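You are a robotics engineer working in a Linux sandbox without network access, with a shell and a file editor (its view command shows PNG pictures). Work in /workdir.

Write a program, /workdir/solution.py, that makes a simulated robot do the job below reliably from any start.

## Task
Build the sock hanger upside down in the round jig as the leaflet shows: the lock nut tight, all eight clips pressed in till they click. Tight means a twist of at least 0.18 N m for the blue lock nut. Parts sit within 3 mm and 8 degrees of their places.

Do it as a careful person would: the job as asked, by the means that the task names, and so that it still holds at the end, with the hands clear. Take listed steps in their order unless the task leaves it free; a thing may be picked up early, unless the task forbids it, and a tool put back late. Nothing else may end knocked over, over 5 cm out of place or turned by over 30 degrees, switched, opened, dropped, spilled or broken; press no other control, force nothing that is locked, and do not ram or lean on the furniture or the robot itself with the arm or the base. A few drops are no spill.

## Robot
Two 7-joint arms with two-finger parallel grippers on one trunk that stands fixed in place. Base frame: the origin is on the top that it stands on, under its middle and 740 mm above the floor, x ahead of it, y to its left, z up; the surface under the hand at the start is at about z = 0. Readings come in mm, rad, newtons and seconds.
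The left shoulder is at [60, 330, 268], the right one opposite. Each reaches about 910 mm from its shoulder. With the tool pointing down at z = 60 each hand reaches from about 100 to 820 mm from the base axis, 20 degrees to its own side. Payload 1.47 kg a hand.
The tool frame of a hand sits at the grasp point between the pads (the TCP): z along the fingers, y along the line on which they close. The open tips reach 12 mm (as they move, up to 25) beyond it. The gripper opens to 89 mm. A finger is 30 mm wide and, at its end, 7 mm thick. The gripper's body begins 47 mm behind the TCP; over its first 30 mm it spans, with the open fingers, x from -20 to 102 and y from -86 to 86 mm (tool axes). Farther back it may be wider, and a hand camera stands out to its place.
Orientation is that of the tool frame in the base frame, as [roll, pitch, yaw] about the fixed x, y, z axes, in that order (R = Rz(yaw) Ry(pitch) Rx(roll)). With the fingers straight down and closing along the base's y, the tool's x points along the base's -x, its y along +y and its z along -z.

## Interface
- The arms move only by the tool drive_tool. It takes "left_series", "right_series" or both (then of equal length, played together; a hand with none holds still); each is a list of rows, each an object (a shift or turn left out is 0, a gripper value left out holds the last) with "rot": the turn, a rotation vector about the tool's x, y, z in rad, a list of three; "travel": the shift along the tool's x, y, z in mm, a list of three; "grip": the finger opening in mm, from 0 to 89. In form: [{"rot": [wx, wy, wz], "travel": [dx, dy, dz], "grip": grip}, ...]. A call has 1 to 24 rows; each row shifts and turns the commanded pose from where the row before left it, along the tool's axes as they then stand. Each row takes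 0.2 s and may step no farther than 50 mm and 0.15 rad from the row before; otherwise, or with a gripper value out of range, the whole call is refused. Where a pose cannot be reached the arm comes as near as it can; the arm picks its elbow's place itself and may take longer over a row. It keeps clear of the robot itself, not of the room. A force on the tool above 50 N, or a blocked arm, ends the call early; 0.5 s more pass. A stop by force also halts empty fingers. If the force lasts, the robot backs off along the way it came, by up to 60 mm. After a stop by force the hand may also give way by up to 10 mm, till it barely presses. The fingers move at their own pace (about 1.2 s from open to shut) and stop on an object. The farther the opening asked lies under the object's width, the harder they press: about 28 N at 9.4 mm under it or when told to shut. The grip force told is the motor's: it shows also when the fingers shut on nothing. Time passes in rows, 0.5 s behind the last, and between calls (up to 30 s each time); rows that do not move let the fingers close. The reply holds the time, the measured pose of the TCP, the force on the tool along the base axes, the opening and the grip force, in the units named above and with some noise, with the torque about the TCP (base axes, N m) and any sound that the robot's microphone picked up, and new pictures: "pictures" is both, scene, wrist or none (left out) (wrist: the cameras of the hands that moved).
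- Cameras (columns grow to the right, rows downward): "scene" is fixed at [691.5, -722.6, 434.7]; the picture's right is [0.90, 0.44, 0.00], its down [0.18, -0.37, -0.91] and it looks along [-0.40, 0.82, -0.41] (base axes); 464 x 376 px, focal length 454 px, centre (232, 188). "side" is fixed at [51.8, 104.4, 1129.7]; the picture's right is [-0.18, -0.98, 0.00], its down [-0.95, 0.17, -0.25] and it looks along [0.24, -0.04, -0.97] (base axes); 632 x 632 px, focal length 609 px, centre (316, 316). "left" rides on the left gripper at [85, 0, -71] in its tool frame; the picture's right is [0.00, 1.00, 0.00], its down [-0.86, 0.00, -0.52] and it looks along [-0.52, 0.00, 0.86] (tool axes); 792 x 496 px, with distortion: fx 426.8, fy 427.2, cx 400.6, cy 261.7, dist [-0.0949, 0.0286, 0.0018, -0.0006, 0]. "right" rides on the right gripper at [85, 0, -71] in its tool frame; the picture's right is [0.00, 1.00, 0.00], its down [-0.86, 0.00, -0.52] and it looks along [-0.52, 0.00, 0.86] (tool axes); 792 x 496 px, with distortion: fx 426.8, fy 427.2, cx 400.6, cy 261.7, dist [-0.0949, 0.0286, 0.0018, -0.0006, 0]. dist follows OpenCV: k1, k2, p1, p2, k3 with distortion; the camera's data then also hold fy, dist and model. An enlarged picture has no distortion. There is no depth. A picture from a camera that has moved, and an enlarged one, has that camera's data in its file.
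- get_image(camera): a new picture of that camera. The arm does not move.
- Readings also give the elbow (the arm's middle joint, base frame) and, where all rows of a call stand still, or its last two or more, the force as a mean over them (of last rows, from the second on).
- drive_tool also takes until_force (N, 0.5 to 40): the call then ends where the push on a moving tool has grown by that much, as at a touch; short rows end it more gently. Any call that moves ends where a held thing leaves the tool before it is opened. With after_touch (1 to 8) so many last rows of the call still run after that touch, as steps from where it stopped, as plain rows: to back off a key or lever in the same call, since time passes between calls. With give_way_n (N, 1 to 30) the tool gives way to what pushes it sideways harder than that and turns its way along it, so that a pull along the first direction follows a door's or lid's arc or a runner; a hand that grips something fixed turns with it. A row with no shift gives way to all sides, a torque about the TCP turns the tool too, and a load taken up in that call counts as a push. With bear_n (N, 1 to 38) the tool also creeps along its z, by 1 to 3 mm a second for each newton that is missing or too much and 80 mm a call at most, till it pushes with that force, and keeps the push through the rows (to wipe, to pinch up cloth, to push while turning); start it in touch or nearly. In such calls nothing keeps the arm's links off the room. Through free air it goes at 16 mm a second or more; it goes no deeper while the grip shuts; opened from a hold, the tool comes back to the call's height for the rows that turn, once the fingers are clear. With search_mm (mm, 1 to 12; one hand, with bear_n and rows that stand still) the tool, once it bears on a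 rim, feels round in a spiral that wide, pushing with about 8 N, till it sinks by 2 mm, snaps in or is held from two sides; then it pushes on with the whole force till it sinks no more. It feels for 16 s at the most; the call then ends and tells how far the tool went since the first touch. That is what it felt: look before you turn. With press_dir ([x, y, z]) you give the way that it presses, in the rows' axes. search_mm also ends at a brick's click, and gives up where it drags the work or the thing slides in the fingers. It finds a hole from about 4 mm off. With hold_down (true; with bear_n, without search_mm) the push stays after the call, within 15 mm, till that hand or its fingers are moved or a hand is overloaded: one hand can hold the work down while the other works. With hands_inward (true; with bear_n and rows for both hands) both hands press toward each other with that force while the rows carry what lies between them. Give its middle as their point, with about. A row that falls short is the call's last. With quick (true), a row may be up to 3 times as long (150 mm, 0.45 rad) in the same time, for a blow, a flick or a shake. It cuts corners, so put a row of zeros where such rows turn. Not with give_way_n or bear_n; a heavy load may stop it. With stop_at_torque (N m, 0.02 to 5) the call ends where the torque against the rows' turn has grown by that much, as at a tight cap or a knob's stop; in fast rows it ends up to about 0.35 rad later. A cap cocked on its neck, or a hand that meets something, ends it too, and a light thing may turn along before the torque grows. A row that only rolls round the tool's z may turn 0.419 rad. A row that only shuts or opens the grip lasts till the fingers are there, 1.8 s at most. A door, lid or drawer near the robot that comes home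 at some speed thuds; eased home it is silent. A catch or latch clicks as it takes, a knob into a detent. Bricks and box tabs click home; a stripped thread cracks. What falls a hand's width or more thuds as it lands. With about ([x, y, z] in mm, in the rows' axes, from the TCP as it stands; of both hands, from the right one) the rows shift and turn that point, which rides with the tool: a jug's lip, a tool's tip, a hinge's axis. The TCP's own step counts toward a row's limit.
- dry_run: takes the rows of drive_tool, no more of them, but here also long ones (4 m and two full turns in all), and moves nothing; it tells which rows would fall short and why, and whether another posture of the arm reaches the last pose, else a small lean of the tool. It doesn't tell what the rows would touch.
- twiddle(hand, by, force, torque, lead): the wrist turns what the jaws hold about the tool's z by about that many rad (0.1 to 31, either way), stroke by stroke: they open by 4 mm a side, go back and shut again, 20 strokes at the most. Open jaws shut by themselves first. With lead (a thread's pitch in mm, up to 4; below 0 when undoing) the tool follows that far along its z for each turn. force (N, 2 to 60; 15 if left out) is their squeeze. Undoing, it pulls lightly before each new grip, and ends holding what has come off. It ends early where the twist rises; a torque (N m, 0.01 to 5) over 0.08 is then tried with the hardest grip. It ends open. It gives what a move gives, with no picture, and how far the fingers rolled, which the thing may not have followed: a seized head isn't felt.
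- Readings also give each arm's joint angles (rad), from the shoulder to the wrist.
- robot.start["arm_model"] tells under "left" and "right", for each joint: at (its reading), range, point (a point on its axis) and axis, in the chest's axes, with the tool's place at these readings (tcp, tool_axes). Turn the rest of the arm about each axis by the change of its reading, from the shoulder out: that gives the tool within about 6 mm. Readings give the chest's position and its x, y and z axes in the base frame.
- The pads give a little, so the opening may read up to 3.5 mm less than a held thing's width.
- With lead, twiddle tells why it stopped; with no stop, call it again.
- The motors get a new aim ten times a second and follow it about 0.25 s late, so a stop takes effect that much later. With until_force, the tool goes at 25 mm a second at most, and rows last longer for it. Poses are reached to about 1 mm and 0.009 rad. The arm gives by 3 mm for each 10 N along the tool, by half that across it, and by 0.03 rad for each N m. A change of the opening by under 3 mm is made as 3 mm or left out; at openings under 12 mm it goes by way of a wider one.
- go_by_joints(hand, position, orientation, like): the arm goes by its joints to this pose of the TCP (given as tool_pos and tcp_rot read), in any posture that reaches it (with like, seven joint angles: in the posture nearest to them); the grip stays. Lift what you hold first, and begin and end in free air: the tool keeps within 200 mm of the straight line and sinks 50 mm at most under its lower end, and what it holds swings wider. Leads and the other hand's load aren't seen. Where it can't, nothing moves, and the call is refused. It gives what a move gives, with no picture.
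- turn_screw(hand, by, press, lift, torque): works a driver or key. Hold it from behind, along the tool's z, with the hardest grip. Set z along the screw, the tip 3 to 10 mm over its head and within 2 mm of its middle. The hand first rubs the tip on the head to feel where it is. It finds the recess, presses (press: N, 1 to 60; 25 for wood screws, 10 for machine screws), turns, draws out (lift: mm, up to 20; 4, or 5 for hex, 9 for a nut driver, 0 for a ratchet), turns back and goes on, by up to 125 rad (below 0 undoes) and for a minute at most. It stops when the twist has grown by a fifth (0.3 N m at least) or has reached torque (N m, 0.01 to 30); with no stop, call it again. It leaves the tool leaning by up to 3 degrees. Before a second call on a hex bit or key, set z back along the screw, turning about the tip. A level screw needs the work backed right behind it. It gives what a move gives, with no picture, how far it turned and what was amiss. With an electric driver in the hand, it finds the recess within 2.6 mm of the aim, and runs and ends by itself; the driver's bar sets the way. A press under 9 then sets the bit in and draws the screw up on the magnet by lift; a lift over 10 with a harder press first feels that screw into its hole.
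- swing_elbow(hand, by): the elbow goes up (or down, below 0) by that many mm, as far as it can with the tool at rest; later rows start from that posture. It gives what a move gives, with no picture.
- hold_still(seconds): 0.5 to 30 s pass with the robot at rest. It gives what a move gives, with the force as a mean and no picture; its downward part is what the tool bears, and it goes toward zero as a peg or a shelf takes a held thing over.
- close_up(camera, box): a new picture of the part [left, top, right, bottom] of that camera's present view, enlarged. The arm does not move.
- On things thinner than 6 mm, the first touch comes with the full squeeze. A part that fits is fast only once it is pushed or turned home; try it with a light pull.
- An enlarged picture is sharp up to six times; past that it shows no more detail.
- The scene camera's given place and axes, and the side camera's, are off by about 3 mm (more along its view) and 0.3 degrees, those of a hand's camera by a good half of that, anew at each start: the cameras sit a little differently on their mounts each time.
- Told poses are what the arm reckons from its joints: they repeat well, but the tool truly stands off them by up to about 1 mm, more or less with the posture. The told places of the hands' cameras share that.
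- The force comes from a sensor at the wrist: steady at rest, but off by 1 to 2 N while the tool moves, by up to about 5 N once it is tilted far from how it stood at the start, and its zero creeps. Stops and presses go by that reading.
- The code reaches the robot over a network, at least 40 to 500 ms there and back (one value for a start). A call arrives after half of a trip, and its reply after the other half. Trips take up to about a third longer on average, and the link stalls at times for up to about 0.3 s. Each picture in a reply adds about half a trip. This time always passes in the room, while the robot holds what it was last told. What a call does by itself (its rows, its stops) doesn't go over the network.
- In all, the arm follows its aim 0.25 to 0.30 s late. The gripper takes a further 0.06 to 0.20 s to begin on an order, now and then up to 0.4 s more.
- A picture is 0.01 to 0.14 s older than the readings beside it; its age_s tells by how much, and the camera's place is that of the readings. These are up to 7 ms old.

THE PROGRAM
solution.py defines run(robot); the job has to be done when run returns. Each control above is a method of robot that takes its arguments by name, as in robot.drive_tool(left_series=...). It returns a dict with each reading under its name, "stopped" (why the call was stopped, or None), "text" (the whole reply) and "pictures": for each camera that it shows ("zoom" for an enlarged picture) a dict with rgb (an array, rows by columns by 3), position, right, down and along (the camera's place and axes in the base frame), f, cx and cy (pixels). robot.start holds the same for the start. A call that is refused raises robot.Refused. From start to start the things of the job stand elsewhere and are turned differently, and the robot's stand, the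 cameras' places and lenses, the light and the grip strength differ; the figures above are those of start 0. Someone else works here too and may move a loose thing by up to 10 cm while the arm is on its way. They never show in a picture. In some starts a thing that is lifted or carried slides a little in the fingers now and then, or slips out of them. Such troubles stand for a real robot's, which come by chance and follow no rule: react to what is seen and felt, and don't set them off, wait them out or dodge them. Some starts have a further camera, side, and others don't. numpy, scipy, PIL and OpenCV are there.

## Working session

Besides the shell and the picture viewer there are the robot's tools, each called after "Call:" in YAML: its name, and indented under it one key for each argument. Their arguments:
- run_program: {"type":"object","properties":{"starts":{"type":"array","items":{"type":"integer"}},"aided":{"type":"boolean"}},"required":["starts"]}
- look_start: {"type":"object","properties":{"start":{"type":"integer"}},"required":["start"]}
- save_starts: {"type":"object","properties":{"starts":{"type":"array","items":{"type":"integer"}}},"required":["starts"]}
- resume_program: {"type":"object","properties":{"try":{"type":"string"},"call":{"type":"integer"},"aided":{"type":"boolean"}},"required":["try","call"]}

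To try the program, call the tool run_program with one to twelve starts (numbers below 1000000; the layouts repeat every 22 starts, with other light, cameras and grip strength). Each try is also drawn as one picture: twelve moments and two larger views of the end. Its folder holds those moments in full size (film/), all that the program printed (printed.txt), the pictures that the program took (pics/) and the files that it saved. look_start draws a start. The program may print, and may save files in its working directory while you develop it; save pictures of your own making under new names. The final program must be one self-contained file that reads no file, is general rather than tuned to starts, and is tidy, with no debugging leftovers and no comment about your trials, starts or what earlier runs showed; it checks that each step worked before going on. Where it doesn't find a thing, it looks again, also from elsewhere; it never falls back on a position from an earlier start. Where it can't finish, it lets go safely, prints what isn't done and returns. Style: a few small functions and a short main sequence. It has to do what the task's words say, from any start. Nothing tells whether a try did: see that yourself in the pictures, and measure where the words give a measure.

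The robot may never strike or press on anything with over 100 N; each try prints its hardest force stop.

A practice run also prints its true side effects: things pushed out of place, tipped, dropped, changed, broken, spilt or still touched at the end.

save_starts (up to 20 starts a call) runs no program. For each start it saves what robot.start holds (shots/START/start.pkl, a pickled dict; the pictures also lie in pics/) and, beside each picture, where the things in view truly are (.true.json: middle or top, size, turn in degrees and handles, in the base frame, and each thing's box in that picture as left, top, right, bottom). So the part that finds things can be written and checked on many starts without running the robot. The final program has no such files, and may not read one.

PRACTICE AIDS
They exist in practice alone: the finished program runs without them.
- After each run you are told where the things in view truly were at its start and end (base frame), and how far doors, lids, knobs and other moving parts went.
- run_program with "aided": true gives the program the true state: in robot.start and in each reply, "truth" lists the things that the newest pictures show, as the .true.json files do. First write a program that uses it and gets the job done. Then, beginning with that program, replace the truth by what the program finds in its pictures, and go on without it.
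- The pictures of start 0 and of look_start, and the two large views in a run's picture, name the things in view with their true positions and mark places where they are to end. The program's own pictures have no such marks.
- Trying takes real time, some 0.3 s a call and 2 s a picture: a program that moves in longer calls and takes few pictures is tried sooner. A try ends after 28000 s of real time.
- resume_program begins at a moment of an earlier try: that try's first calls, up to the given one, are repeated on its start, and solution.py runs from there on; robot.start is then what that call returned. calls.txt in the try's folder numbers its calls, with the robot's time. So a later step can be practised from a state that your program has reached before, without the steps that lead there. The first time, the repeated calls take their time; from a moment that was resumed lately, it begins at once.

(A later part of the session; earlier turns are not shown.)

```bash
cd /workdir; ls; ls dev; wc -l dev/p*.py; cat dev/p1_base.py dev/p2_shapes.py
```

```text
dev
pics
runs
shots
solution.py
start0
build.sh
dbg.py
dbg0.py
e1.py
e2.py
e3.py
e4.py
e5.py
e6.py
ev.sh
lib0.py
meas.py
mont.py
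old
p1_base.py
p2_shapes.py
p3_vision.py
p4_hand.py
p5_kinds.py
p6_bench.py
p7_job.py
s1.py
s2.py
show.py
slides.py
vt.py
   96 dev/p1_base.py
  159 dev/p2_shapes.py
  319 dev/p3_vision.py
  136 dev/p4_hand.py
  112 dev/p5_kinds.py
  406 dev/p6_bench.py
  191 dev/p7_job.py
 1419 total
"""Builds the sock hanger in its jig: hook, hub, eight arms, lock nut, eight clips.

Lengths are in mm and poses are 4 x 4 matrices in the base frame. A hand's "heading" is the
compass direction of its tool x, the side that carries the camera.
"""
from dataclasses import dataclass
from functools import cached_property
from itertools import product

import cv2
import numpy as np
from scipy import ndimage
from scipy.optimize import least_squares
from scipy.spatial import ConvexHull, KDTree
from scipy.spatial.transform import Rotation


class Trouble(Exception):
    """A step did not work."""


class Dropped(Trouble):
    """The part in hand has left the fingers."""


# ---------------------------------------------------------------- poses

def pose_of(position=(0, 0, 0), turn=(0, 0, 0)):
    pose = np.eye(4)
    pose[:3, :3] = cv2.Rodrigues(np.array(turn, float))[0]
    pose[:3, 3] = position
    return pose


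def level(position, yaw=0.0):
    return pose_of(position, (0, 0, yaw))


def tool_down(position, heading, lean=0.0):
    return level(position, heading) @ pose_of(turn=(np.pi, 0, 0)) @ pose_of(turn=(0, lean, 0))


def shifted(pose, shift):
    return pose_of(shift) @ pose


def raised(pose, height):
    return shifted(pose, (0, 0, height))


def apply(pose, points):
    return np.asarray(points, float) @ pose[:3, :3].T + pose[:3, 3]


def turn_of(pose):
    return Rotation.from_matrix(pose[:3, :3]).as_rotvec()


def yaw_of(pose):
    return np.arctan2(pose[1, 0] - pose[0, 1], pose[0, 0] + pose[1, 1])


def heading_of(pose):
    return np.arctan2(pose[0, 1], -pose[1, 1])


def tilt_of(pose):
    return np.arccos(np.clip(pose[2, 2], -1, 1))


def lean_of(tool):
    return np.pi - tilt_of(tool)


def backed(tool, distance):
    return tool @ pose_of((0, 0, -distance))


def wrap(angle, period=2 * np.pi):
    return (angle + period / 2) % period - period / 2


def unit(angle):
    return np.array([np.cos(angle), np.sin(angle), 0.0])


def bearing(vector):
    return np.arctan2(vector[1], vector[0])


def lattice(*axes):
    return np.stack(np.meshgrid(*axes, indexing="ij"), -1).astype(float)


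inv, norm = np.linalg.inv, np.linalg.norm
QUARTERS, TWELFTHS, BOTH_WAYS = np.arange(4) * np.pi / 2, np.arange(12) * np.pi / 6, (0, np.pi)


# ---------------------------------------------------------------- shapes of the things

JIG_TOP, JIG_RADIUS, REST_TOP, PIN_CIRCLE, TRAY_TOP = 58.0, 144.0, 72.0, 21.5, 16.0
WRIST_LENGTH = 247.0


class Solid:
    """A convex piece. Its colour names the contrast that its outline is found by."""

    def __init__(self, vertices, colour=None):
        self.vertices, self.colour = np.asarray(vertices, float), colour
        self.faces = np.unique(ConvexHull(self.vertices).equations.round(4), axis=0)

    def hides(self, eye, points, grow, reach=1.0):
        """Which sight lines pass through it, grown by grow, up to reach times the way to their point."""
        outside = self.faces[:, :3] @ eye + self.faces[:, 3] - grow
        rate = (points - eye) @ self.faces[:, :3].T + 1e-9
        crossing = -outside / rate
        return np.where(rate < 0, crossing, 0).max(1) < np.where(rate > 0, crossing, 99).min(1).clip(max=reach)

    def shell(self, pitch=4.0):
        """Points on and just under its surface."""
        low, high = self.vertices.min(0), self.vertices.max(0)
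        grid = lattice(*[np.linspace(a, b, int((b - a) / pitch) + 2) for a, b in zip(low, high)]).reshape(-1, 3)
        depth = -(grid @ self.faces[:, :3].T + self.faces[:, 3]).max(1)
        return np.vstack([self.vertices, grid[(depth > -0.01) & (depth < 0.8 * pitch)]])


class Shape:
    """Solids, and rims on upper faces: (anticlockwise corners, contrast of the inside)."""

    def __init__(self, solids, rims=(), folds=1):
        self.solids, self.rims, self.folds = solids, rims, folds
        self.vertices = np.vstack([s.vertices for s in solids])
        self.middle = (self.vertices.min(0) + self.vertices.max(0)) / 2
        self.radius = norm(self.vertices - self.middle, axis=1).max()
        self.centres = np.array([s.vertices.mean(0) for s in solids])
        self.radii = np.array([norm(s.vertices - c, axis=1).max() for s, c in zip(solids, self.centres)])

    def in_line(self, eye, points):
        """The numbers of the solids that may stand in line with the eye and one of the points."""
        rays, toward = points - eye, self.centres - eye
        along = toward @ (rays / norm(rays, axis=1, keepdims=True)).T
        return np.flatnonzero(((toward ** 2).sum(1)[:, None] - along.clip(0) ** 2 < (self.radii[:, None] + 1) ** 2).any(1))

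    @cached_property
    def cloud(self):
        return np.vstack([s.shell() for s in self.solids])


def circle(radius, z, centre=(0, 0, 0), count=32):
    return np.array([radius * unit(a) for a in np.linspace(0, 2 * np.pi, count + 1)]) + (*centre[:2], z)


def oblong(x0, x1, half, z, y=0.0):
    return np.array([(x0, y + half, z), (x0, y - half, z), (x1, y - half, z), (x1, y + half, z), (x0, y + half, z)])


def turned(profile, colour, centre=(0, 0, 0), count=32):
    return Solid(np.vstack([circle(r, z, centre, count)[1:] for r, z in profile]), colour)


def block(x0, x1, half, z0, z1, colour=None, y=0.0, yaw=0.0):
    corners = np.vstack([oblong(x0, x1, half, z, y)[1:] for z in (z0, z1)])
    return Solid(apply(level((0, 0, 0), yaw), corners), colour)


def spoke_colour(spoke):
    return "orange" if spoke % 2 else "teal"


def arm_length(colour):
    return 106.0 if colour == "teal" else 70.0


def make_jig():
    solids = [turned([(JIG_RADIUS, 44), (JIG_RADIUS, JIG_TOP)], None, count=48), block(-50, 50, 35, 0, 44)]
    rims = [(oblong(-24.3, 24.3, 4.6, JIG_TOP), "dark")]
    for spoke in range(8):
        colour, yaw = spoke_colour(spoke), spoke * np.pi / 4
        end = PIN_CIRCLE + arm_length(colour)
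        solids.append(block(end - 25, end + 8, 9, JIG_TOP, REST_TOP, yaw=yaw))
        solids += [block(end - 25, end - 13, 2.3, REST_TOP, REST_TOP + 5.5, y=y, yaw=yaw) for y in (-6.9, 6.9)]
        stripe = np.roll(oblong(35, end - 27, 3, JIG_TOP)[:4], 1, axis=0)
        rims.append((apply(level((0, 0, 0), yaw), stripe), colour))
    return Shape(solids, rims, folds=2)


def make_hook():
    """The whole hook, and the head that shows while it hangs in a slot."""
    post = [block(-5.9, 5.9, 5.9, 3.8, 13, "pale"), turned([(5.1, 13), (5.1, 36), (4.2, 38)], "pale", count=16)]
    bend = [(17 * np.cos(a), 0, 17 * np.sin(a) - 31.5) for a in np.radians(np.linspace(141, 365, 9))]
    spine = np.array([(0, 0, 0), (0, 0, -10.7), *bend])
    rings = [apply(pose_of(point, (0, np.arctan2(along[0], along[2]), 0)), circle(4, 0, count=12)[1:])
             for point, along in zip(spine, np.gradient(spine, axis=0))]
    loop, flange = [Solid(np.vstack(pair), "pale") for pair in zip(rings, rings[1:])], [(13, 0), (13, 3.8)]
    return (Shape([turned(flange, "pale")] + post + loop, [(circle(4.2, 38), "any")]),
            Shape([turned(flange, None)] + post, [(circle(13, 3.8), "pale")], folds=2))


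def make_stand(head):
    rims = head.rims + [(oblong(-24.3, 24.3, 4.6, 0), "dark"), (oblong(-36, 36, 22, 0), "wood")]
    return Shape(head.solids + [block(-36, 36, 22, -JIG_TOP, 0)], rims, folds=2)


def make_hub():
    pins = [turned([(2.75, 10), (2.75, 15.3), (1.75, 17)], spoke_colour(k), PIN_CIRCLE * unit(k * np.pi / 4), 12)
            for k in range(8)]
    return Shape([turned([(29.4, 0), (29.4, 10)], "any", count=48)] + pins, [(oblong(-6.35, 6.35, 6.35, 10), "any")], 4)


def make_arm(colour):
    end = (arm_length(colour), 0, 0)
    solids = [turned([(7.3, 0), (7.3, 8)], colour), turned([(8.8, 0), (8.8, 15)], colour, end),
              block(6, 17, 4, 0, 8, colour), block(15.5, end[0] - 7.5, 3.9, 0, 11.7, colour)]
    return Shape(solids, [(circle(3.25, 8), "dark"), (circle(5.35, 15, end), "dark"), (circle(8.8, 15, end), "light")])


def make_clip():
    def jaws(*profile):
        return Solid(np.vstack([oblong(-x, x, 5.9, z)[1:] for x, z in profile]), "yellow")
    return Shape([turned([(2.7, -10), (3.9, -8.2), (3.9, 0)], "yellow", count=16), turned([(7.3, 0), (7.3, 2.4)], "yellow"),
                  jaws((7.2, 2.4), (5.9, 17)), jaws((5.9, 17), (5.9, 31), (3.0, 40))], folds=2)


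JIG, HUB, CLIP = make_jig(), make_hub(), make_clip()
HOOK, HOOK_HEAD = make_hook()
STAND = make_stand(HOOK_HEAD)
ARMS = {colour: make_arm(colour) for colour in ("teal", "orange")}
NUT = Shape([turned([(27.3, 0), (27.3, 4)], "blue", count=48), turned([(14.4, 4), (14.4, 21)], "blue")],
            [(circle(14.1, 21), "light")], folds=36)
STAND_BLOCK, TRAY_CELL = Shape(STAND.solids[-1:]), Shape([turned([(34, -TRAY_TOP), (34, 0)], None, count=12)])
COLUMN = Shape([turned([(64, 0), (64, 12)], None), turned([(48, 12), (48, 330)], None)])
LEAFLET = Shape([Solid(np.vstack([oblong(-8, 190, 222, 0), oblong(182, 190, 222, 230)]))])


def tip_reach(opening):
    """How far the finger tips stand out beyond the TCP."""
    return np.interp(opening, (0, 15, 30, 45, 60, 75, 89), (24.8, 25.1, 24.8, 23.4, 21.0, 17.2, 12.0))


def gripper_boxes(opening):
    """Lower and upper corners, in the tool frame, of body, camera, cable box, wrist, fingers and knuckles."""
    tip, gap = tip_reach(opening), opening / 2
    boxes = [((-22, -58, -150), (22, 58, -47)), ((20, -22, -105), (102, 22, -47)), ((-75, -30, -170), (40, 30, -85)),
             ((-90, -90, -300), (90, 90, -190))]
    for x, out, back, front in ((15, 7, 50, 0), (9, 14, 50, 9), (19, 35, 75, 48)):
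        boxes += [((-x, gap, tip - back), (x, gap + out, tip - front)), ((-x, -gap - out, tip - back), (x, -gap, tip - front))]
    return np.array(boxes, float)


def gripper_corners(opening):
    return np.array([corner for low, high in gripper_boxes(opening) for corner in product(*zip(low, high))])


def finger_shape(opening):
    return Shape([block(a[0], b[0], (b[1] - a[1]) / 2, a[2], b[2], y=(a[1] + b[1]) / 2) for a, b in gripper_boxes(opening)[4:]])
```

```bash
cd /workdir; cat dev/p3_vision.py dev/p4_hand.py
```

```text
# ---------------------------------------------------------------- seeing

CONTRASTS = {"teal": (-1, 1, 0), "orange": (0.7, 0, -0.7), "blue": (-1, 0, 1), "yellow": (-0.3, 1, -1.1),
             "pale": (-0.3, 0, 1), "wood": (1, 0, -1), "light": (0.4, 0.4, 0.4), "dark": (-0.4, -0.4, -0.4)}
ORANGE_ON_WOOD = (1, -1.1, -0.2)
HUES = {"teal": (150, 200, 0.3), "orange": (8, 33, 0.58), "blue": (205, 245, 0.35), "yellow": (40, 66, 0.62),
        "wood": (24, 52, 0.27)}


class View:
    """A picture with its camera; covers are the (shape, pose) pairs that may hide what is sought."""

    def __init__(self, picture, error=np.zeros(6), gains=1.0, offset=(0, 0, 0)):
        self.lens, self.covers = picture, []
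        self.rgb = (picture["rgb"] * gains).astype(np.float32)
        axes = Rotation.from_matrix(np.array([picture[k] for k in ("right", "down", "along")]).T)
        self.told = pose_of(picture["position"] + np.array(offset), axes.as_rotvec())
        self.pose = self.told @ pose_of(error[:3], error[3:])
        self.size = np.array(self.rgb.shape[1::-1])
        self.focal = np.array([picture["f"], picture.get("fy", picture["f"])])
        self.centre = np.array([picture["cx"], picture["cy"]]) - 0.5
        self.dist = np.array(picture.get("dist", np.zeros(5)), float)

    def project(self, points, camera=None):
        x, y, z = apply(inv(self.pose if camera is None else camera), points).T
        x, y = (x / z.clip(1)).clip(-1.6, 1.6), (y / z.clip(1)).clip(-1.6, 1.6)
        k1, k2, p1, p2, k3 = self.dist
        r = x * x + y * y
        gain = 1 + r * (k1 + r * (k2 + r * k3))
        bent = (x * gain + 2 * p1 * x * y + p2 * (r + 2 * x * x), y * gain + p1 * (r + 2 * y * y) + 2 * p2 * x * y)
        return np.stack(bent, -1) * self.focal + self.centre

    def on_level(self, pixels, z):
        flat = (np.reshape(pixels, (-1, 1, 2)) - self.centre) / self.focal
        flat = cv2.undistortPoints(flat, np.eye(3), self.dist)[:, 0]
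        rays = np.c_[flat, np.ones(len(flat))] @ self.pose[:3, :3].T
        return (self.pose[:3, 3] + rays * (z - self.pose[2, 3]) / rays[:, 2:].clip(max=-0.02)).squeeze()

    def scale(self, point):
        """Pixels per mm at a point."""
        return self.focal[0] / max(apply(inv(self.pose), point)[2], 1)

    def shows(self, points, margin=4):
        pixels = self.project(points)
        return ((pixels > margin) & (pixels < self.size - margin)).all(-1)

    def uncovered(self, points, covers):
        free = self.shows(points)
        for shape, pose in covers:
            back = inv(pose)
            eye, local = apply(back, self.pose[:3, 3]), apply(back, points)
            for number in shape.in_line(eye, local):
                free &= ~shape.solids[number].hides(eye, local, grow=0.8, reach=0.985)
        return free

    @cached_property
    def hsv(self):
        return cv2.split(cv2.cvtColor(cv2.GaussianBlur(self.rgb, (0, 0), 0.8) / 255, cv2.COLOR_RGB2HSV))

    def mask(self, colour):
        hue, saturation, value = self.hsv
        if colour == "pale":
            return (saturation < 0.25) & (value > 1.45 * np.median(value[(saturation < 0.25) & (value > 0.14)].clip(max=0.45)))
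        low, high, least = HUES[colour]
        return (hue > low) & (hue < high) & (saturation > least) & (value > 0.12)


def strung(corners, pixels, spacing):
    """Points and directions along a polyline, evenly spaced in the picture."""
    way = np.r_[0, np.cumsum(norm(np.diff(pixels, axis=0), axis=1))]
    count = int(np.clip(way[-1] / spacing, 8, 90))
    at = (np.arange(count) + 0.5) / count * way[-1]
    leg = np.clip(np.searchsorted(way, at) - 1, 0, len(corners) - 2)
    along = corners[leg + 1] - corners[leg]
    share = (at - way[leg]) / np.maximum(way[leg + 1] - way[leg], 1e-9)
    return corners[leg] + along * share[:, None], along / norm(along, axis=1, keepdims=True)


def edges(view, shape, pose, covers):
    """The visible edge points of a shape: (points, directions, contrasts), in the shape's frame."""
    eye, spacing = apply(inv(pose), view.pose[:3, 3]), max(2.5, 1.6 * view.scale(apply(pose, shape.middle)))
    lines = [(corners, colour, -1) for corners, colour in shape.rims if corners[0, 2] < eye[2]]
    for number, solid in enumerate(shape.solids):
        if solid.colour:
            pixels = view.project(apply(pose, solid.vertices)).astype(np.float32)
            hull = cv2.convexHull(pixels, clockwise=True, returnPoints=False).ravel()
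            lines.append((solid.vertices[np.r_[hull, hull[0]]], solid.colour, number))
    columns = []
    for corners, colour, owner in lines:
        points, along = strung(corners, view.project(apply(pose, corners)), spacing)
        columns.append((points, along, [colour] * len(points), [owner] * len(points)))
    points, along, colours, owners = (np.concatenate(column) for column in zip(*columns))
    free = view.uncovered(apply(pose, points), view.covers + list(covers))
    outward = np.cross(points - eye, along)
    probes = points + 0.6 * (owners >= 0)[:, None] * outward / (norm(outward, axis=1, keepdims=True) + 1e-9)
    for number in shape.in_line(eye, points):
        solid = shape.solids[number]
        alike = (owners >= 0) & (colours == solid.colour)
        free &= (owners == number) | ~solid.hides(eye, probes, -0.25, np.where(alike, 9, 1))
    return points[free], along[free], colours[free]


def match(view, shape, pose, covers, reach):
    """Seeks each edge point across its edge, within reach mm: (points, pixels, normals, found)."""
    points, along, colours = edges(view, shape, pose, covers)
    if len(points) == 0:
        return points, points[:, :2], points[:, :2], np.zeros(0, bool)
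    pixels = view.project(apply(pose, points))
    tangents = view.project(apply(pose, points + 0.1 * along)) - pixels
    tangents /= norm(tangents, axis=1, keepdims=True) + 1e-9
    normals = tangents[:, ::-1] * (-1, 1)
    span = np.ceil(max(2.0, reach * view.scale(apply(pose, shape.middle))))
    steps = np.arange(-span - 3, span + 3.1, 0.5)
    grid = (pixels[:, None] + normals[:, None] * steps[:, None]).astype(np.float32)
    profile = sum(cv2.remap(view.rgb, grid + np.float32(k * tangents[:, None]), None, cv2.INTER_LINEAR,
                            borderMode=cv2.BORDER_REPLICATE) for k in (-1, 0, 1)) / 3
    slopes = ndimage.gaussian_filter1d(profile, 1.8, axis=1, order=1) * 2
    weights = np.array([CONTRASTS.get(colour, (0, 0, 0)) for colour in colours], float)
    weights[(colours == "orange") & (profile[:, -1, 2] < 0.75 * profile[:, -1, 0])] = ORANGE_ON_WOOD
    fall = np.where((colours == "any")[:, None], norm(slopes, axis=2) / 2, -np.einsum("nsc,nc->ns", slopes, weights))
    best = np.argmax((fall * np.exp(-0.7 * (steps / span) ** 2))[:, 6:-6], axis=1) + 6
    rows = np.arange(len(points))
    for _ in range(2):
        best += np.argmax([fall[rows, best + k] for k in (-1, 0, 1)], axis=0) - 1
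    before, peak, after = (fall[rows, best + k] for k in (-1, 0, 1))
    found = (peak > 2.0) & (peak >= before) & (peak >= after)
    offsets = steps[best] + 0.25 * ((before - after) / np.minimum(before - 2 * peak + after, -1e-6)).clip(-2, 2)
    return points, pixels + normals * offsets[:, None], normals, found


def misfit(view, pose, matched, camera=None):
    """Distances in mm between edge points and the edges found for them."""
    points, pixels, normals, found = matched
    world = apply(pose, points[found])
    gaps = ((view.project(world, camera) - pixels[found]) * normals[found]).sum(1)
    return gaps / view.scale(world.mean(0)) if found.any() else gaps


def softened(gaps, limit):
    return np.sign(gaps) * limit * np.sqrt(np.log1p((gaps / limit) ** 2))


FLAT = (20, 20, 0.3, 0.002, 0.002, 1.0)
FREE = (20, 20, 20, 1.0, 1.0, 1.0)


def fit(views, shape, guess, slack=FLAT, covers=(), reach=5.0, axes=np.eye(4)):
    """The pose near a guess that fits the pictures, and the share of its edges that is seen there.

    slack tells how far it may shift along and turn about the given axes, at the shape's middle.
    """
    pivot, slack = axes.copy(), np.array(slack)
    pivot[:3, 3] = apply(guess, shape.middle)
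    held = inv(pivot) @ guess

    def pose_at(change):
        return pivot @ pose_of(change[:3] * slack[:3], change[3:] * slack[3:]) @ held

    def gaps_at(change):
        return np.concatenate([misfit(view, pose_at(change), m) for view, m in zip(views, matches)])

    change = np.zeros(6)
    for span in np.r_[reach, np.geomspace(reach, 0.8, 4)]:
        matches = [match(view, shape, pose_at(change), covers, span) for view in views]
        gaps, step = gaps_at(change), np.zeros(6)
        if len(gaps) < 8:
            return guess, 0.0
        rates = np.array([gaps_at(change + nudge) - gaps for nudge in np.eye(6) * 1e-3]) * 1e3
        for _ in range(8):
            weighted = rates / (1 + ((gaps + step @ rates) * 3 / span) ** 2)
            step = -np.linalg.solve(weighted @ rates.T + np.eye(6) / 2, weighted @ gaps + change / 2)
        change = change + step
    good = abs(gaps_at(change)) < max(0.35, 0.7 / views[0].scale(pivot[:3, 3]))
    return pose_at(change), float(good.sum() / max(sum(len(m[0]) for m in matches), 20))


def silhouette(view, shape, pose, corner, size):
    canvas = np.zeros(size[::-1], np.uint8)
    for solid in shape.solids[:-1] if shape is STAND else shape.solids:
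        pixels = (view.project(apply(pose, solid.vertices)) - corner) * 8
        cv2.fillConvexPoly(canvas, cv2.convexHull(pixels.astype(np.int32)), 1, shift=3)
    return canvas.astype(np.float32)


def likeliest(view, shape, height, mask, pixel, wander):
    """The upright poses at a height, near a pixel, whose silhouettes are most like the mask."""
    middle, trials = shape.middle[2] + height, []
    centre, pixel = view.on_level(pixel, middle), np.round(pixel).astype(int)
    half = int(shape.radius * view.scale(centre) * 1.35) + 5
    patch = cv2.getRectSubPix(mask, (2 * (half + wander) + 1,) * 2, tuple(map(float, pixel)))
    border = np.ones((2 * int(1.5 * view.scale(centre)) + 3,) * 2)
    spacing = min(7 / norm((shape.vertices - shape.middle)[:, :2], axis=1).max(), 0.4)
    for yaw in np.arange(0, 2 * np.pi / shape.folds - 0.01, spacing):
        pose = level(centre, yaw) @ pose_of(-shape.middle)
        stencil = silhouette(view, shape, pose, pixel - half, (2 * half + 1,) * 2)
        overlap = cv2.matchTemplate(patch, 1.6 * stencil - 0.6 * cv2.dilate(stencil, border), cv2.TM_CCORR)
        _, most, _, at = cv2.minMaxLoc(overlap)
        trials.append((most / max(stencil.sum(), 1), shifted(pose, view.on_level(pixel + at - wander, middle) - centre)))
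    least = max(0.3, 0.75 * max(share for share, _ in trials))
    return [pose for share, pose in trials if share > least]


def spot(view, shape, colour, height, where):
    """All things of one shape that stand upright at a height, among the places that pass where: [(pose, score)]."""
    mask, things = view.mask(colour).astype(np.float32), []
    count, labels, stats, centres = cv2.connectedComponentsWithStats(mask.astype(np.uint8))
    for label in range(1, count):
        centre = view.on_level(centres[label], shape.middle[2] + height)
        if stats[label, 4] <= 40 or not where(centre):
            continue
        blob, area = labels == label, silhouette(view, shape, pose_of(centre - shape.middle), 0, tuple(view.size)).sum()
        while 0.35 * area < blob.sum() < 6 * area:
            pixels = np.argwhere(blob)[:, ::-1]
            wander = int(np.ptp(pixels, axis=0).max() * (0.5 if len(pixels) > 1.3 * area else 0.35)) + 2
            fits = [fit([view], shape, guess, reach=4) for guess in likeliest(view, shape, height, mask, pixels.mean(0), wander)]
            pose, score = max(fits, key=lambda f: f[1], default=(None, 0))
            if score < 0.55:
                break
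            things.append((pose, score))
            taken = cv2.dilate(silhouette(view, shape, pose, 0, tuple(view.size)), np.ones((5, 5))) > 0
            if not (blob & taken).any():
                break
            blob &= ~taken
    return things


def white_balance(picture):
    """Gains that make the grey of the table neutral."""
    view = View(picture)
    _, saturation, value = view.hsv
    grey = np.median(view.rgb[(saturation < 0.25) & (value > 0.14) & (value < 0.45)], axis=0)
    return grey[1] / grey * (1.04, 1, 0.96)


def sampled(view, layer, points):
    """A picture layer's values at points in the room; 0.5 where the picture doesn't show them."""
    flat = points.reshape(-1, 3)
    columns, rows = view.project(flat).round().astype(int).clip(0, view.size - 1).T
    return np.where(view.shows(flat, 0), layer[rows, columns], 0.5).reshape(points.shape[:-1]).astype(np.float32)


def spot_jig(view):
    """The jig's pose and its score, from its round wooden top, its stripes and its slot."""
    grid = lattice(range(0, 760, 4), range(-460, 540, 4), [JIG_TOP])[:, :, 0]
    radii = 4 * np.hypot(*np.mgrid[-42:43, -42:43])
    disc = np.select([radii < JIG_RADIUS, radii < JIG_RADIUS + 22], [1.0, -1.5])
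    wood = cv2.filter2D(sampled(view, view.mask("wood"), grid) - 0.5, -1, disc, borderType=cv2.BORDER_CONSTANT)
    centre = grid.reshape(-1, 3)[wood.argmax()] * (1, 1, 0)
    stripes = np.array([r * unit(k * np.pi / 2) + (0, 0, JIG_TOP) for k in range(4) for r in range(36, 100, 2)])
    guesses = [level(centre + (x, y, 0), yaw) for x in range(-12, 13, 3) for y in range(-12, 13, 3)
               for yaw in np.radians(np.arange(0, 90, 2))]
    teal = sampled(view, view.mask("teal"), np.array([apply(guess, stripes) for guess in guesses]))
    best = guesses[teal.sum(1).argmax()]
    fits = [fit([view], JIG, best @ level((0, 0, 0), yaw), reach=4) for yaw in (0, np.pi / 2)]
    return max(fits, key=lambda f: f[1])


def spot_leaflet(view, jig):
    """The pose of the bright card that leans behind the jig, or None."""
    value = view.hsv[2]
    bright = value > cv2.threshold((value * 255).clip(0, 255).astype(np.uint8), 0, 1, cv2.THRESH_OTSU)[0] / 255
    face = lattice((6, 14, 40, 90), range(-204, 205, 34), [0]).reshape(-1, 3) @ [[0.64, 0, 0.77], [0, 1, 0], [0, 0, 0]]
    beside = lattice((6, 14, 40, 90), (-232, -220, 220, 232), [0]).reshape(-1, 3) @ [[0.64, 0, 0.77], [0, 1, 0], [0, 0, 0]]
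    table = np.vstack([beside, lattice((-16, -6), range(-204, 205, 34), [0]).reshape(-1, 3)])
    guesses = [level(jig[:3, 3] + (x, y, 0), yaw) for x in range(150, 400, 7) for y in range(-200, 201, 14)
               for yaw in np.radians(range(-21, 22, 3))]
    inside, outside = (sampled(view, bright, np.array([apply(guess, points) for guess in guesses])).mean(1)
                       for points in (face, table))
    return guesses[np.argmax(inside - outside)] if max(inside - outside) > 0.45 else None


def stray_colour(views, colour, grid, known):
    """Which points of a grid show a colour in every picture that can see them, and belong to nothing known."""
    points = grid.reshape(-1, 3)
    masks = [cv2.morphologyEx(view.mask(colour).astype(np.uint8), cv2.MORPH_CLOSE, np.ones((9, 9))) for view in views]
    hits = np.array([sampled(view, cv2.dilate(mask, np.ones((3, 3))), points) == 1 for view, mask in zip(views, masks)])
    likely = np.flatnonzero(hits.sum(0) >= 2)
    near = KDTree(np.vstack([apply(pose, shape.cloud) for shape, pose in known])).query(points[likely], distance_upper_bound=5)[0]
    likely, stray = likely[near > 5], np.zeros(len(points), bool)
    if len(likely):
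        seen = np.array([view.uncovered(points[likely], view.covers + known) for view in views])
        agree, differ = (seen & hits[:, likely]).sum(0), (seen & ~hits[:, likely]).sum(0)
        stray[likely] = (agree >= 2) & (differ == 0)
    return stray.reshape(grid.shape[:-1])


def poses_in(points, shape, stances):
    """The poses, a few for each stance, in which a shape best fills a cluster of points."""
    tree, sample = KDTree(points), shape.cloud[np.linspace(0, len(shape.cloud) - 1, 120).astype(int)]
    centred, poses = pose_of(-shape.cloud.mean(0)), []

    def misfit_of(pose):
        return tree.query(apply(pose, sample))[0].clip(2).mean()
    for stance in stances:
        guesses = [level(points.mean(0) - (0, 0, 3), yaw) @ pose_of(turn=(0, pitch, 0)) @ pose_of(turn=turn_of(stance)) @ centred
                   for yaw in np.radians(range(0, 360, 8)) for pitch in np.radians((0, 14, -14, 32, -32))]
        guesses.sort(key=misfit_of)
        others = [guess for guess in guesses if norm(turn_of(inv(guesses[0]) @ guess)) > 1.2]
        for pose in guesses[:1] + others[:1]:
            for step in (6, 6, 3, 3):
                pose = min((shifted(pose, step * np.array(way)) for way in product((0, -1, 1), repeat=3)), key=misfit_of)
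            poses.append(pose)
    least = min(map(misfit_of, poses))
    return [pose for pose in poses if misfit_of(pose) < least + 2]


def spot_fallen(views, shape, colour, stances, centre, known):
    """The pose and score of a thing that lies in any way near a centre, from pictures taken round it."""
    grid = lattice(range(-150, 151, 4), range(-150, 151, 4), range(2, 140, 4)) + (*centre[:2], 0)
    labels, count = ndimage.label(stray_colour(views, colour, grid, known), np.ones((3, 3, 3)))
    sizes, best = np.bincount(labels.ravel(), minlength=count + 1)[1:], (None, 0.0)
    for label in np.argsort(-sizes)[:5]:
        if sizes[label] > 20 and best[1] < 0.7:
            for guess in poses_in(grid[labels == label + 1], shape, stances):
                pose, _ = fit(views, shape, guess, FREE, known, reach=6)
                best = max(best, fit(views, shape, pose, FREE, known, reach=3), key=lambda f: f[1])
    return best


# ---------------------------------------------------------------- the hands

def rows_along(way):
    steps = [inv(a) @ b for a, b in zip(way, way[1:])]
    return [{"travel": step[:3, 3].tolist(), "rot": turn_of(step).tolist()} for step in steps]


class Hand:
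    """An arm with its gripper and camera; jig is the jig's pose as this arm measures it."""

    def __init__(self, robot, side):
        self.robot, self.side, self.state = robot, side, robot.start
        self.sign = 1 if side == "left" else -1
        self.shoulder = np.array(robot.start["arm_model"][side]["point"][0]) * (1, 1, 0)
        self.gains, self.camera_error = white_balance(robot.start["pictures"][side]), np.zeros(6)
        self.mount = inv(self.pose) @ View(robot.start["pictures"][side]).told
        self.aim, self.jig, self.load, self.heard = self.pose, None, None, ""

    def read(self, name):
        return np.array(self.state[f"{self.side}_{name}"], float)

    @property
    def pose(self):
        return pose_of(self.read("tool_pos"), Rotation.from_euler("xyz", self.read("tcp_rot")).as_rotvec())

    @property
    def width(self):
        return float(self.read("gripper_width"))

    def call(self, control, **arguments):
        self.state = getattr(self.robot, control)(**arguments)
        self.heard += "".join(line for line in self.state["text"].splitlines() if line.startswith("heard"))
        if self.load and (self.width < self.load.grasp.width / 3 or "left the tool" in (self.state["stopped"] or "")):
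            kind, self.load = self.load.kind, None
            raise Dropped(f"the {kind.name} slipped out of the fingers")
        return self.state

    def drive(self, rows, **options):
        for first in range(0, len(rows), 24):
            reply = self.call("drive_tool", **{self.side + "_series": rows[first:first + 24]}, **options)
            if reply["stopped"]:
                break
        return reply

    def bear(self, force, **options):
        """Pushes straight down with a force."""
        return self.drive([{}] * 6, bear_n=force, press_dir=(-self.pose[2, :3]).tolist(), **options)

    def grip(self, opening):
        self.drive([{"grip": float(opening)}])

    def wrist(self, pose):
        """From the foot of the arm to its wrist, at a tool pose."""
        return apply(pose, (0, 0, -WRIST_LENGTH)) - self.shoulder

    def twist(self, pose):
        """How far the last joint is from the middle of its range, at a tool pose."""
        return wrap(heading_of(pose) - bearing(self.wrist(pose)))

    def way(self, start, goal, step, curved=False):
        """Poses on a straight line, or on a curve round the shoulder with the wrist turning through its middle."""
        here, there = start[:3, 3] - self.shoulder, goal[:3, 3] - self.shoulder
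        roll, bend = wrap(heading_of(goal) - heading_of(start)), 0
        if curved:
            joint, bend = self.sign * self.read("joint angles")[6], wrap(bearing(there) - bearing(here))
            swing = wrap(bearing(self.wrist(goal)) - bearing(self.wrist(start)))
            roll = self.twist(goal) - joint - wrap(self.twist(start) - joint) + swing
        lean = turn_of(inv(level((0, 0, 0), roll) @ start) @ goal)
        there = apply(level((0, 0, 0), -bend), there)
        length = norm(there - here) + abs(bend) * max(norm(here[:2]), norm(there[:2]))
        way = []
        for t in np.linspace(0, 1, int(np.ceil(max(length / step, (abs(roll) + norm(lean)) / 0.145, 1))) + 1):
            way.append(level((0, 0, 0), roll * t) @ start @ pose_of(turn=lean * t))
            way[-1][:3, 3] = self.shoulder + apply(level((0, 0, 0), bend * t), here + (there - here) * t)
        return way

    def move(self, goal, step=30, curved=False, **options):
        """Moves to a goal, taking out half of what the last move missed by; tells why it was stopped, if it was."""
        start, miss = self.pose, inv(self.aim) @ self.pose
        if norm(miss[:3, 3]) < 1.5 and norm(turn_of(miss)) < 0.015:
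            start = self.aim @ pose_of(miss[:3, 3] / 2, turn_of(miss) / 2)
        stopped = self.drive(rows_along(self.way(start, goal, step, curved)), **options)["stopped"]
        self.aim = self.pose if stopped else goal
        return stopped

    def height_over(self, clear, goal):
        """The height of the TCP at which gripper and load stay above clear on the way to a goal."""
        outline = gripper_corners(self.width)
        if self.load:
            outline = np.vstack([outline, apply(self.load.held, self.load.kind.shape.vertices)])
        return clear - min((outline @ pose[2, :3]).min() for pose in self.way(self.pose, goal, 100, curved=True))

    def travel(self, goal, clear):
        """Rises till all is above the height clear, swings over and comes down at the goal."""
        height = self.height_over(clear, goal)
        legs = [(raised(self.pose, height - self.pose[2, 3]), 30, False)] * int(self.pose[2, 3] < height - 3)
        legs.append((raised(goal, max(height - goal[2, 3], 0)), 40, True))
        legs += [(goal, 25, False)] * int(goal[2, 3] < height)
        for leg in legs:
            stopped = self.move(*leg)
            if stopped:
                raise Trouble(f"the {self.side} hand was stopped: {stopped}")

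    def reaches(self, goal, clear):
        """Asks the robot whether it could travel to a goal."""
        height = self.height_over(clear, goal)
        above = raised(goal, max(height - goal[2, 3], 0))
        lifted = raised(self.pose, max(height - self.pose[2, 3], 0))
        swing = self.way(lifted, above, 40, curved=True)
        way = [self.pose] + swing[:-1][::len(swing) // 16 + 1] + [above, goal]
        return "every row is in reach" in self.robot.dry_run(**{self.side + "_series": rows_along(way)})["text"]

    def look(self):
        picture = self.drive([{}], pictures="wrist")["pictures"][self.side]
        view = View(picture, self.camera_error, self.gains)
        view.covers = [(finger_shape(self.width), self.pose)]
        return view

    def viewpoint(self, point, distance, heading):
        """The upright tool pose whose camera looks at a point from a distance."""
        tool = tool_down((0, 0, 0), heading)
        camera = tool @ self.mount
        return shifted(tool, point - camera[:3, 3] - distance * camera[:3, 2])

    def park(self):
        self.travel(tool_down((330, 450 * self.sign, 280), 0), 255)

    def straighten(self):
        """Puts the elbow back over the arm's own plane when it has drifted off."""
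        if abs(self.read("joint angles")[2]) > 1.1:
            self.park()
            like = [-self.sign * bearing(self.wrist(self.pose)), -0.65, 0, 2.4, 0, 1.35, self.sign * self.twist(self.pose)]
            self.call("go_by_joints", hand=self.side, position=self.read("tool_pos").tolist(),
                      orientation=self.read("tcp_rot").tolist(), like=like)
```

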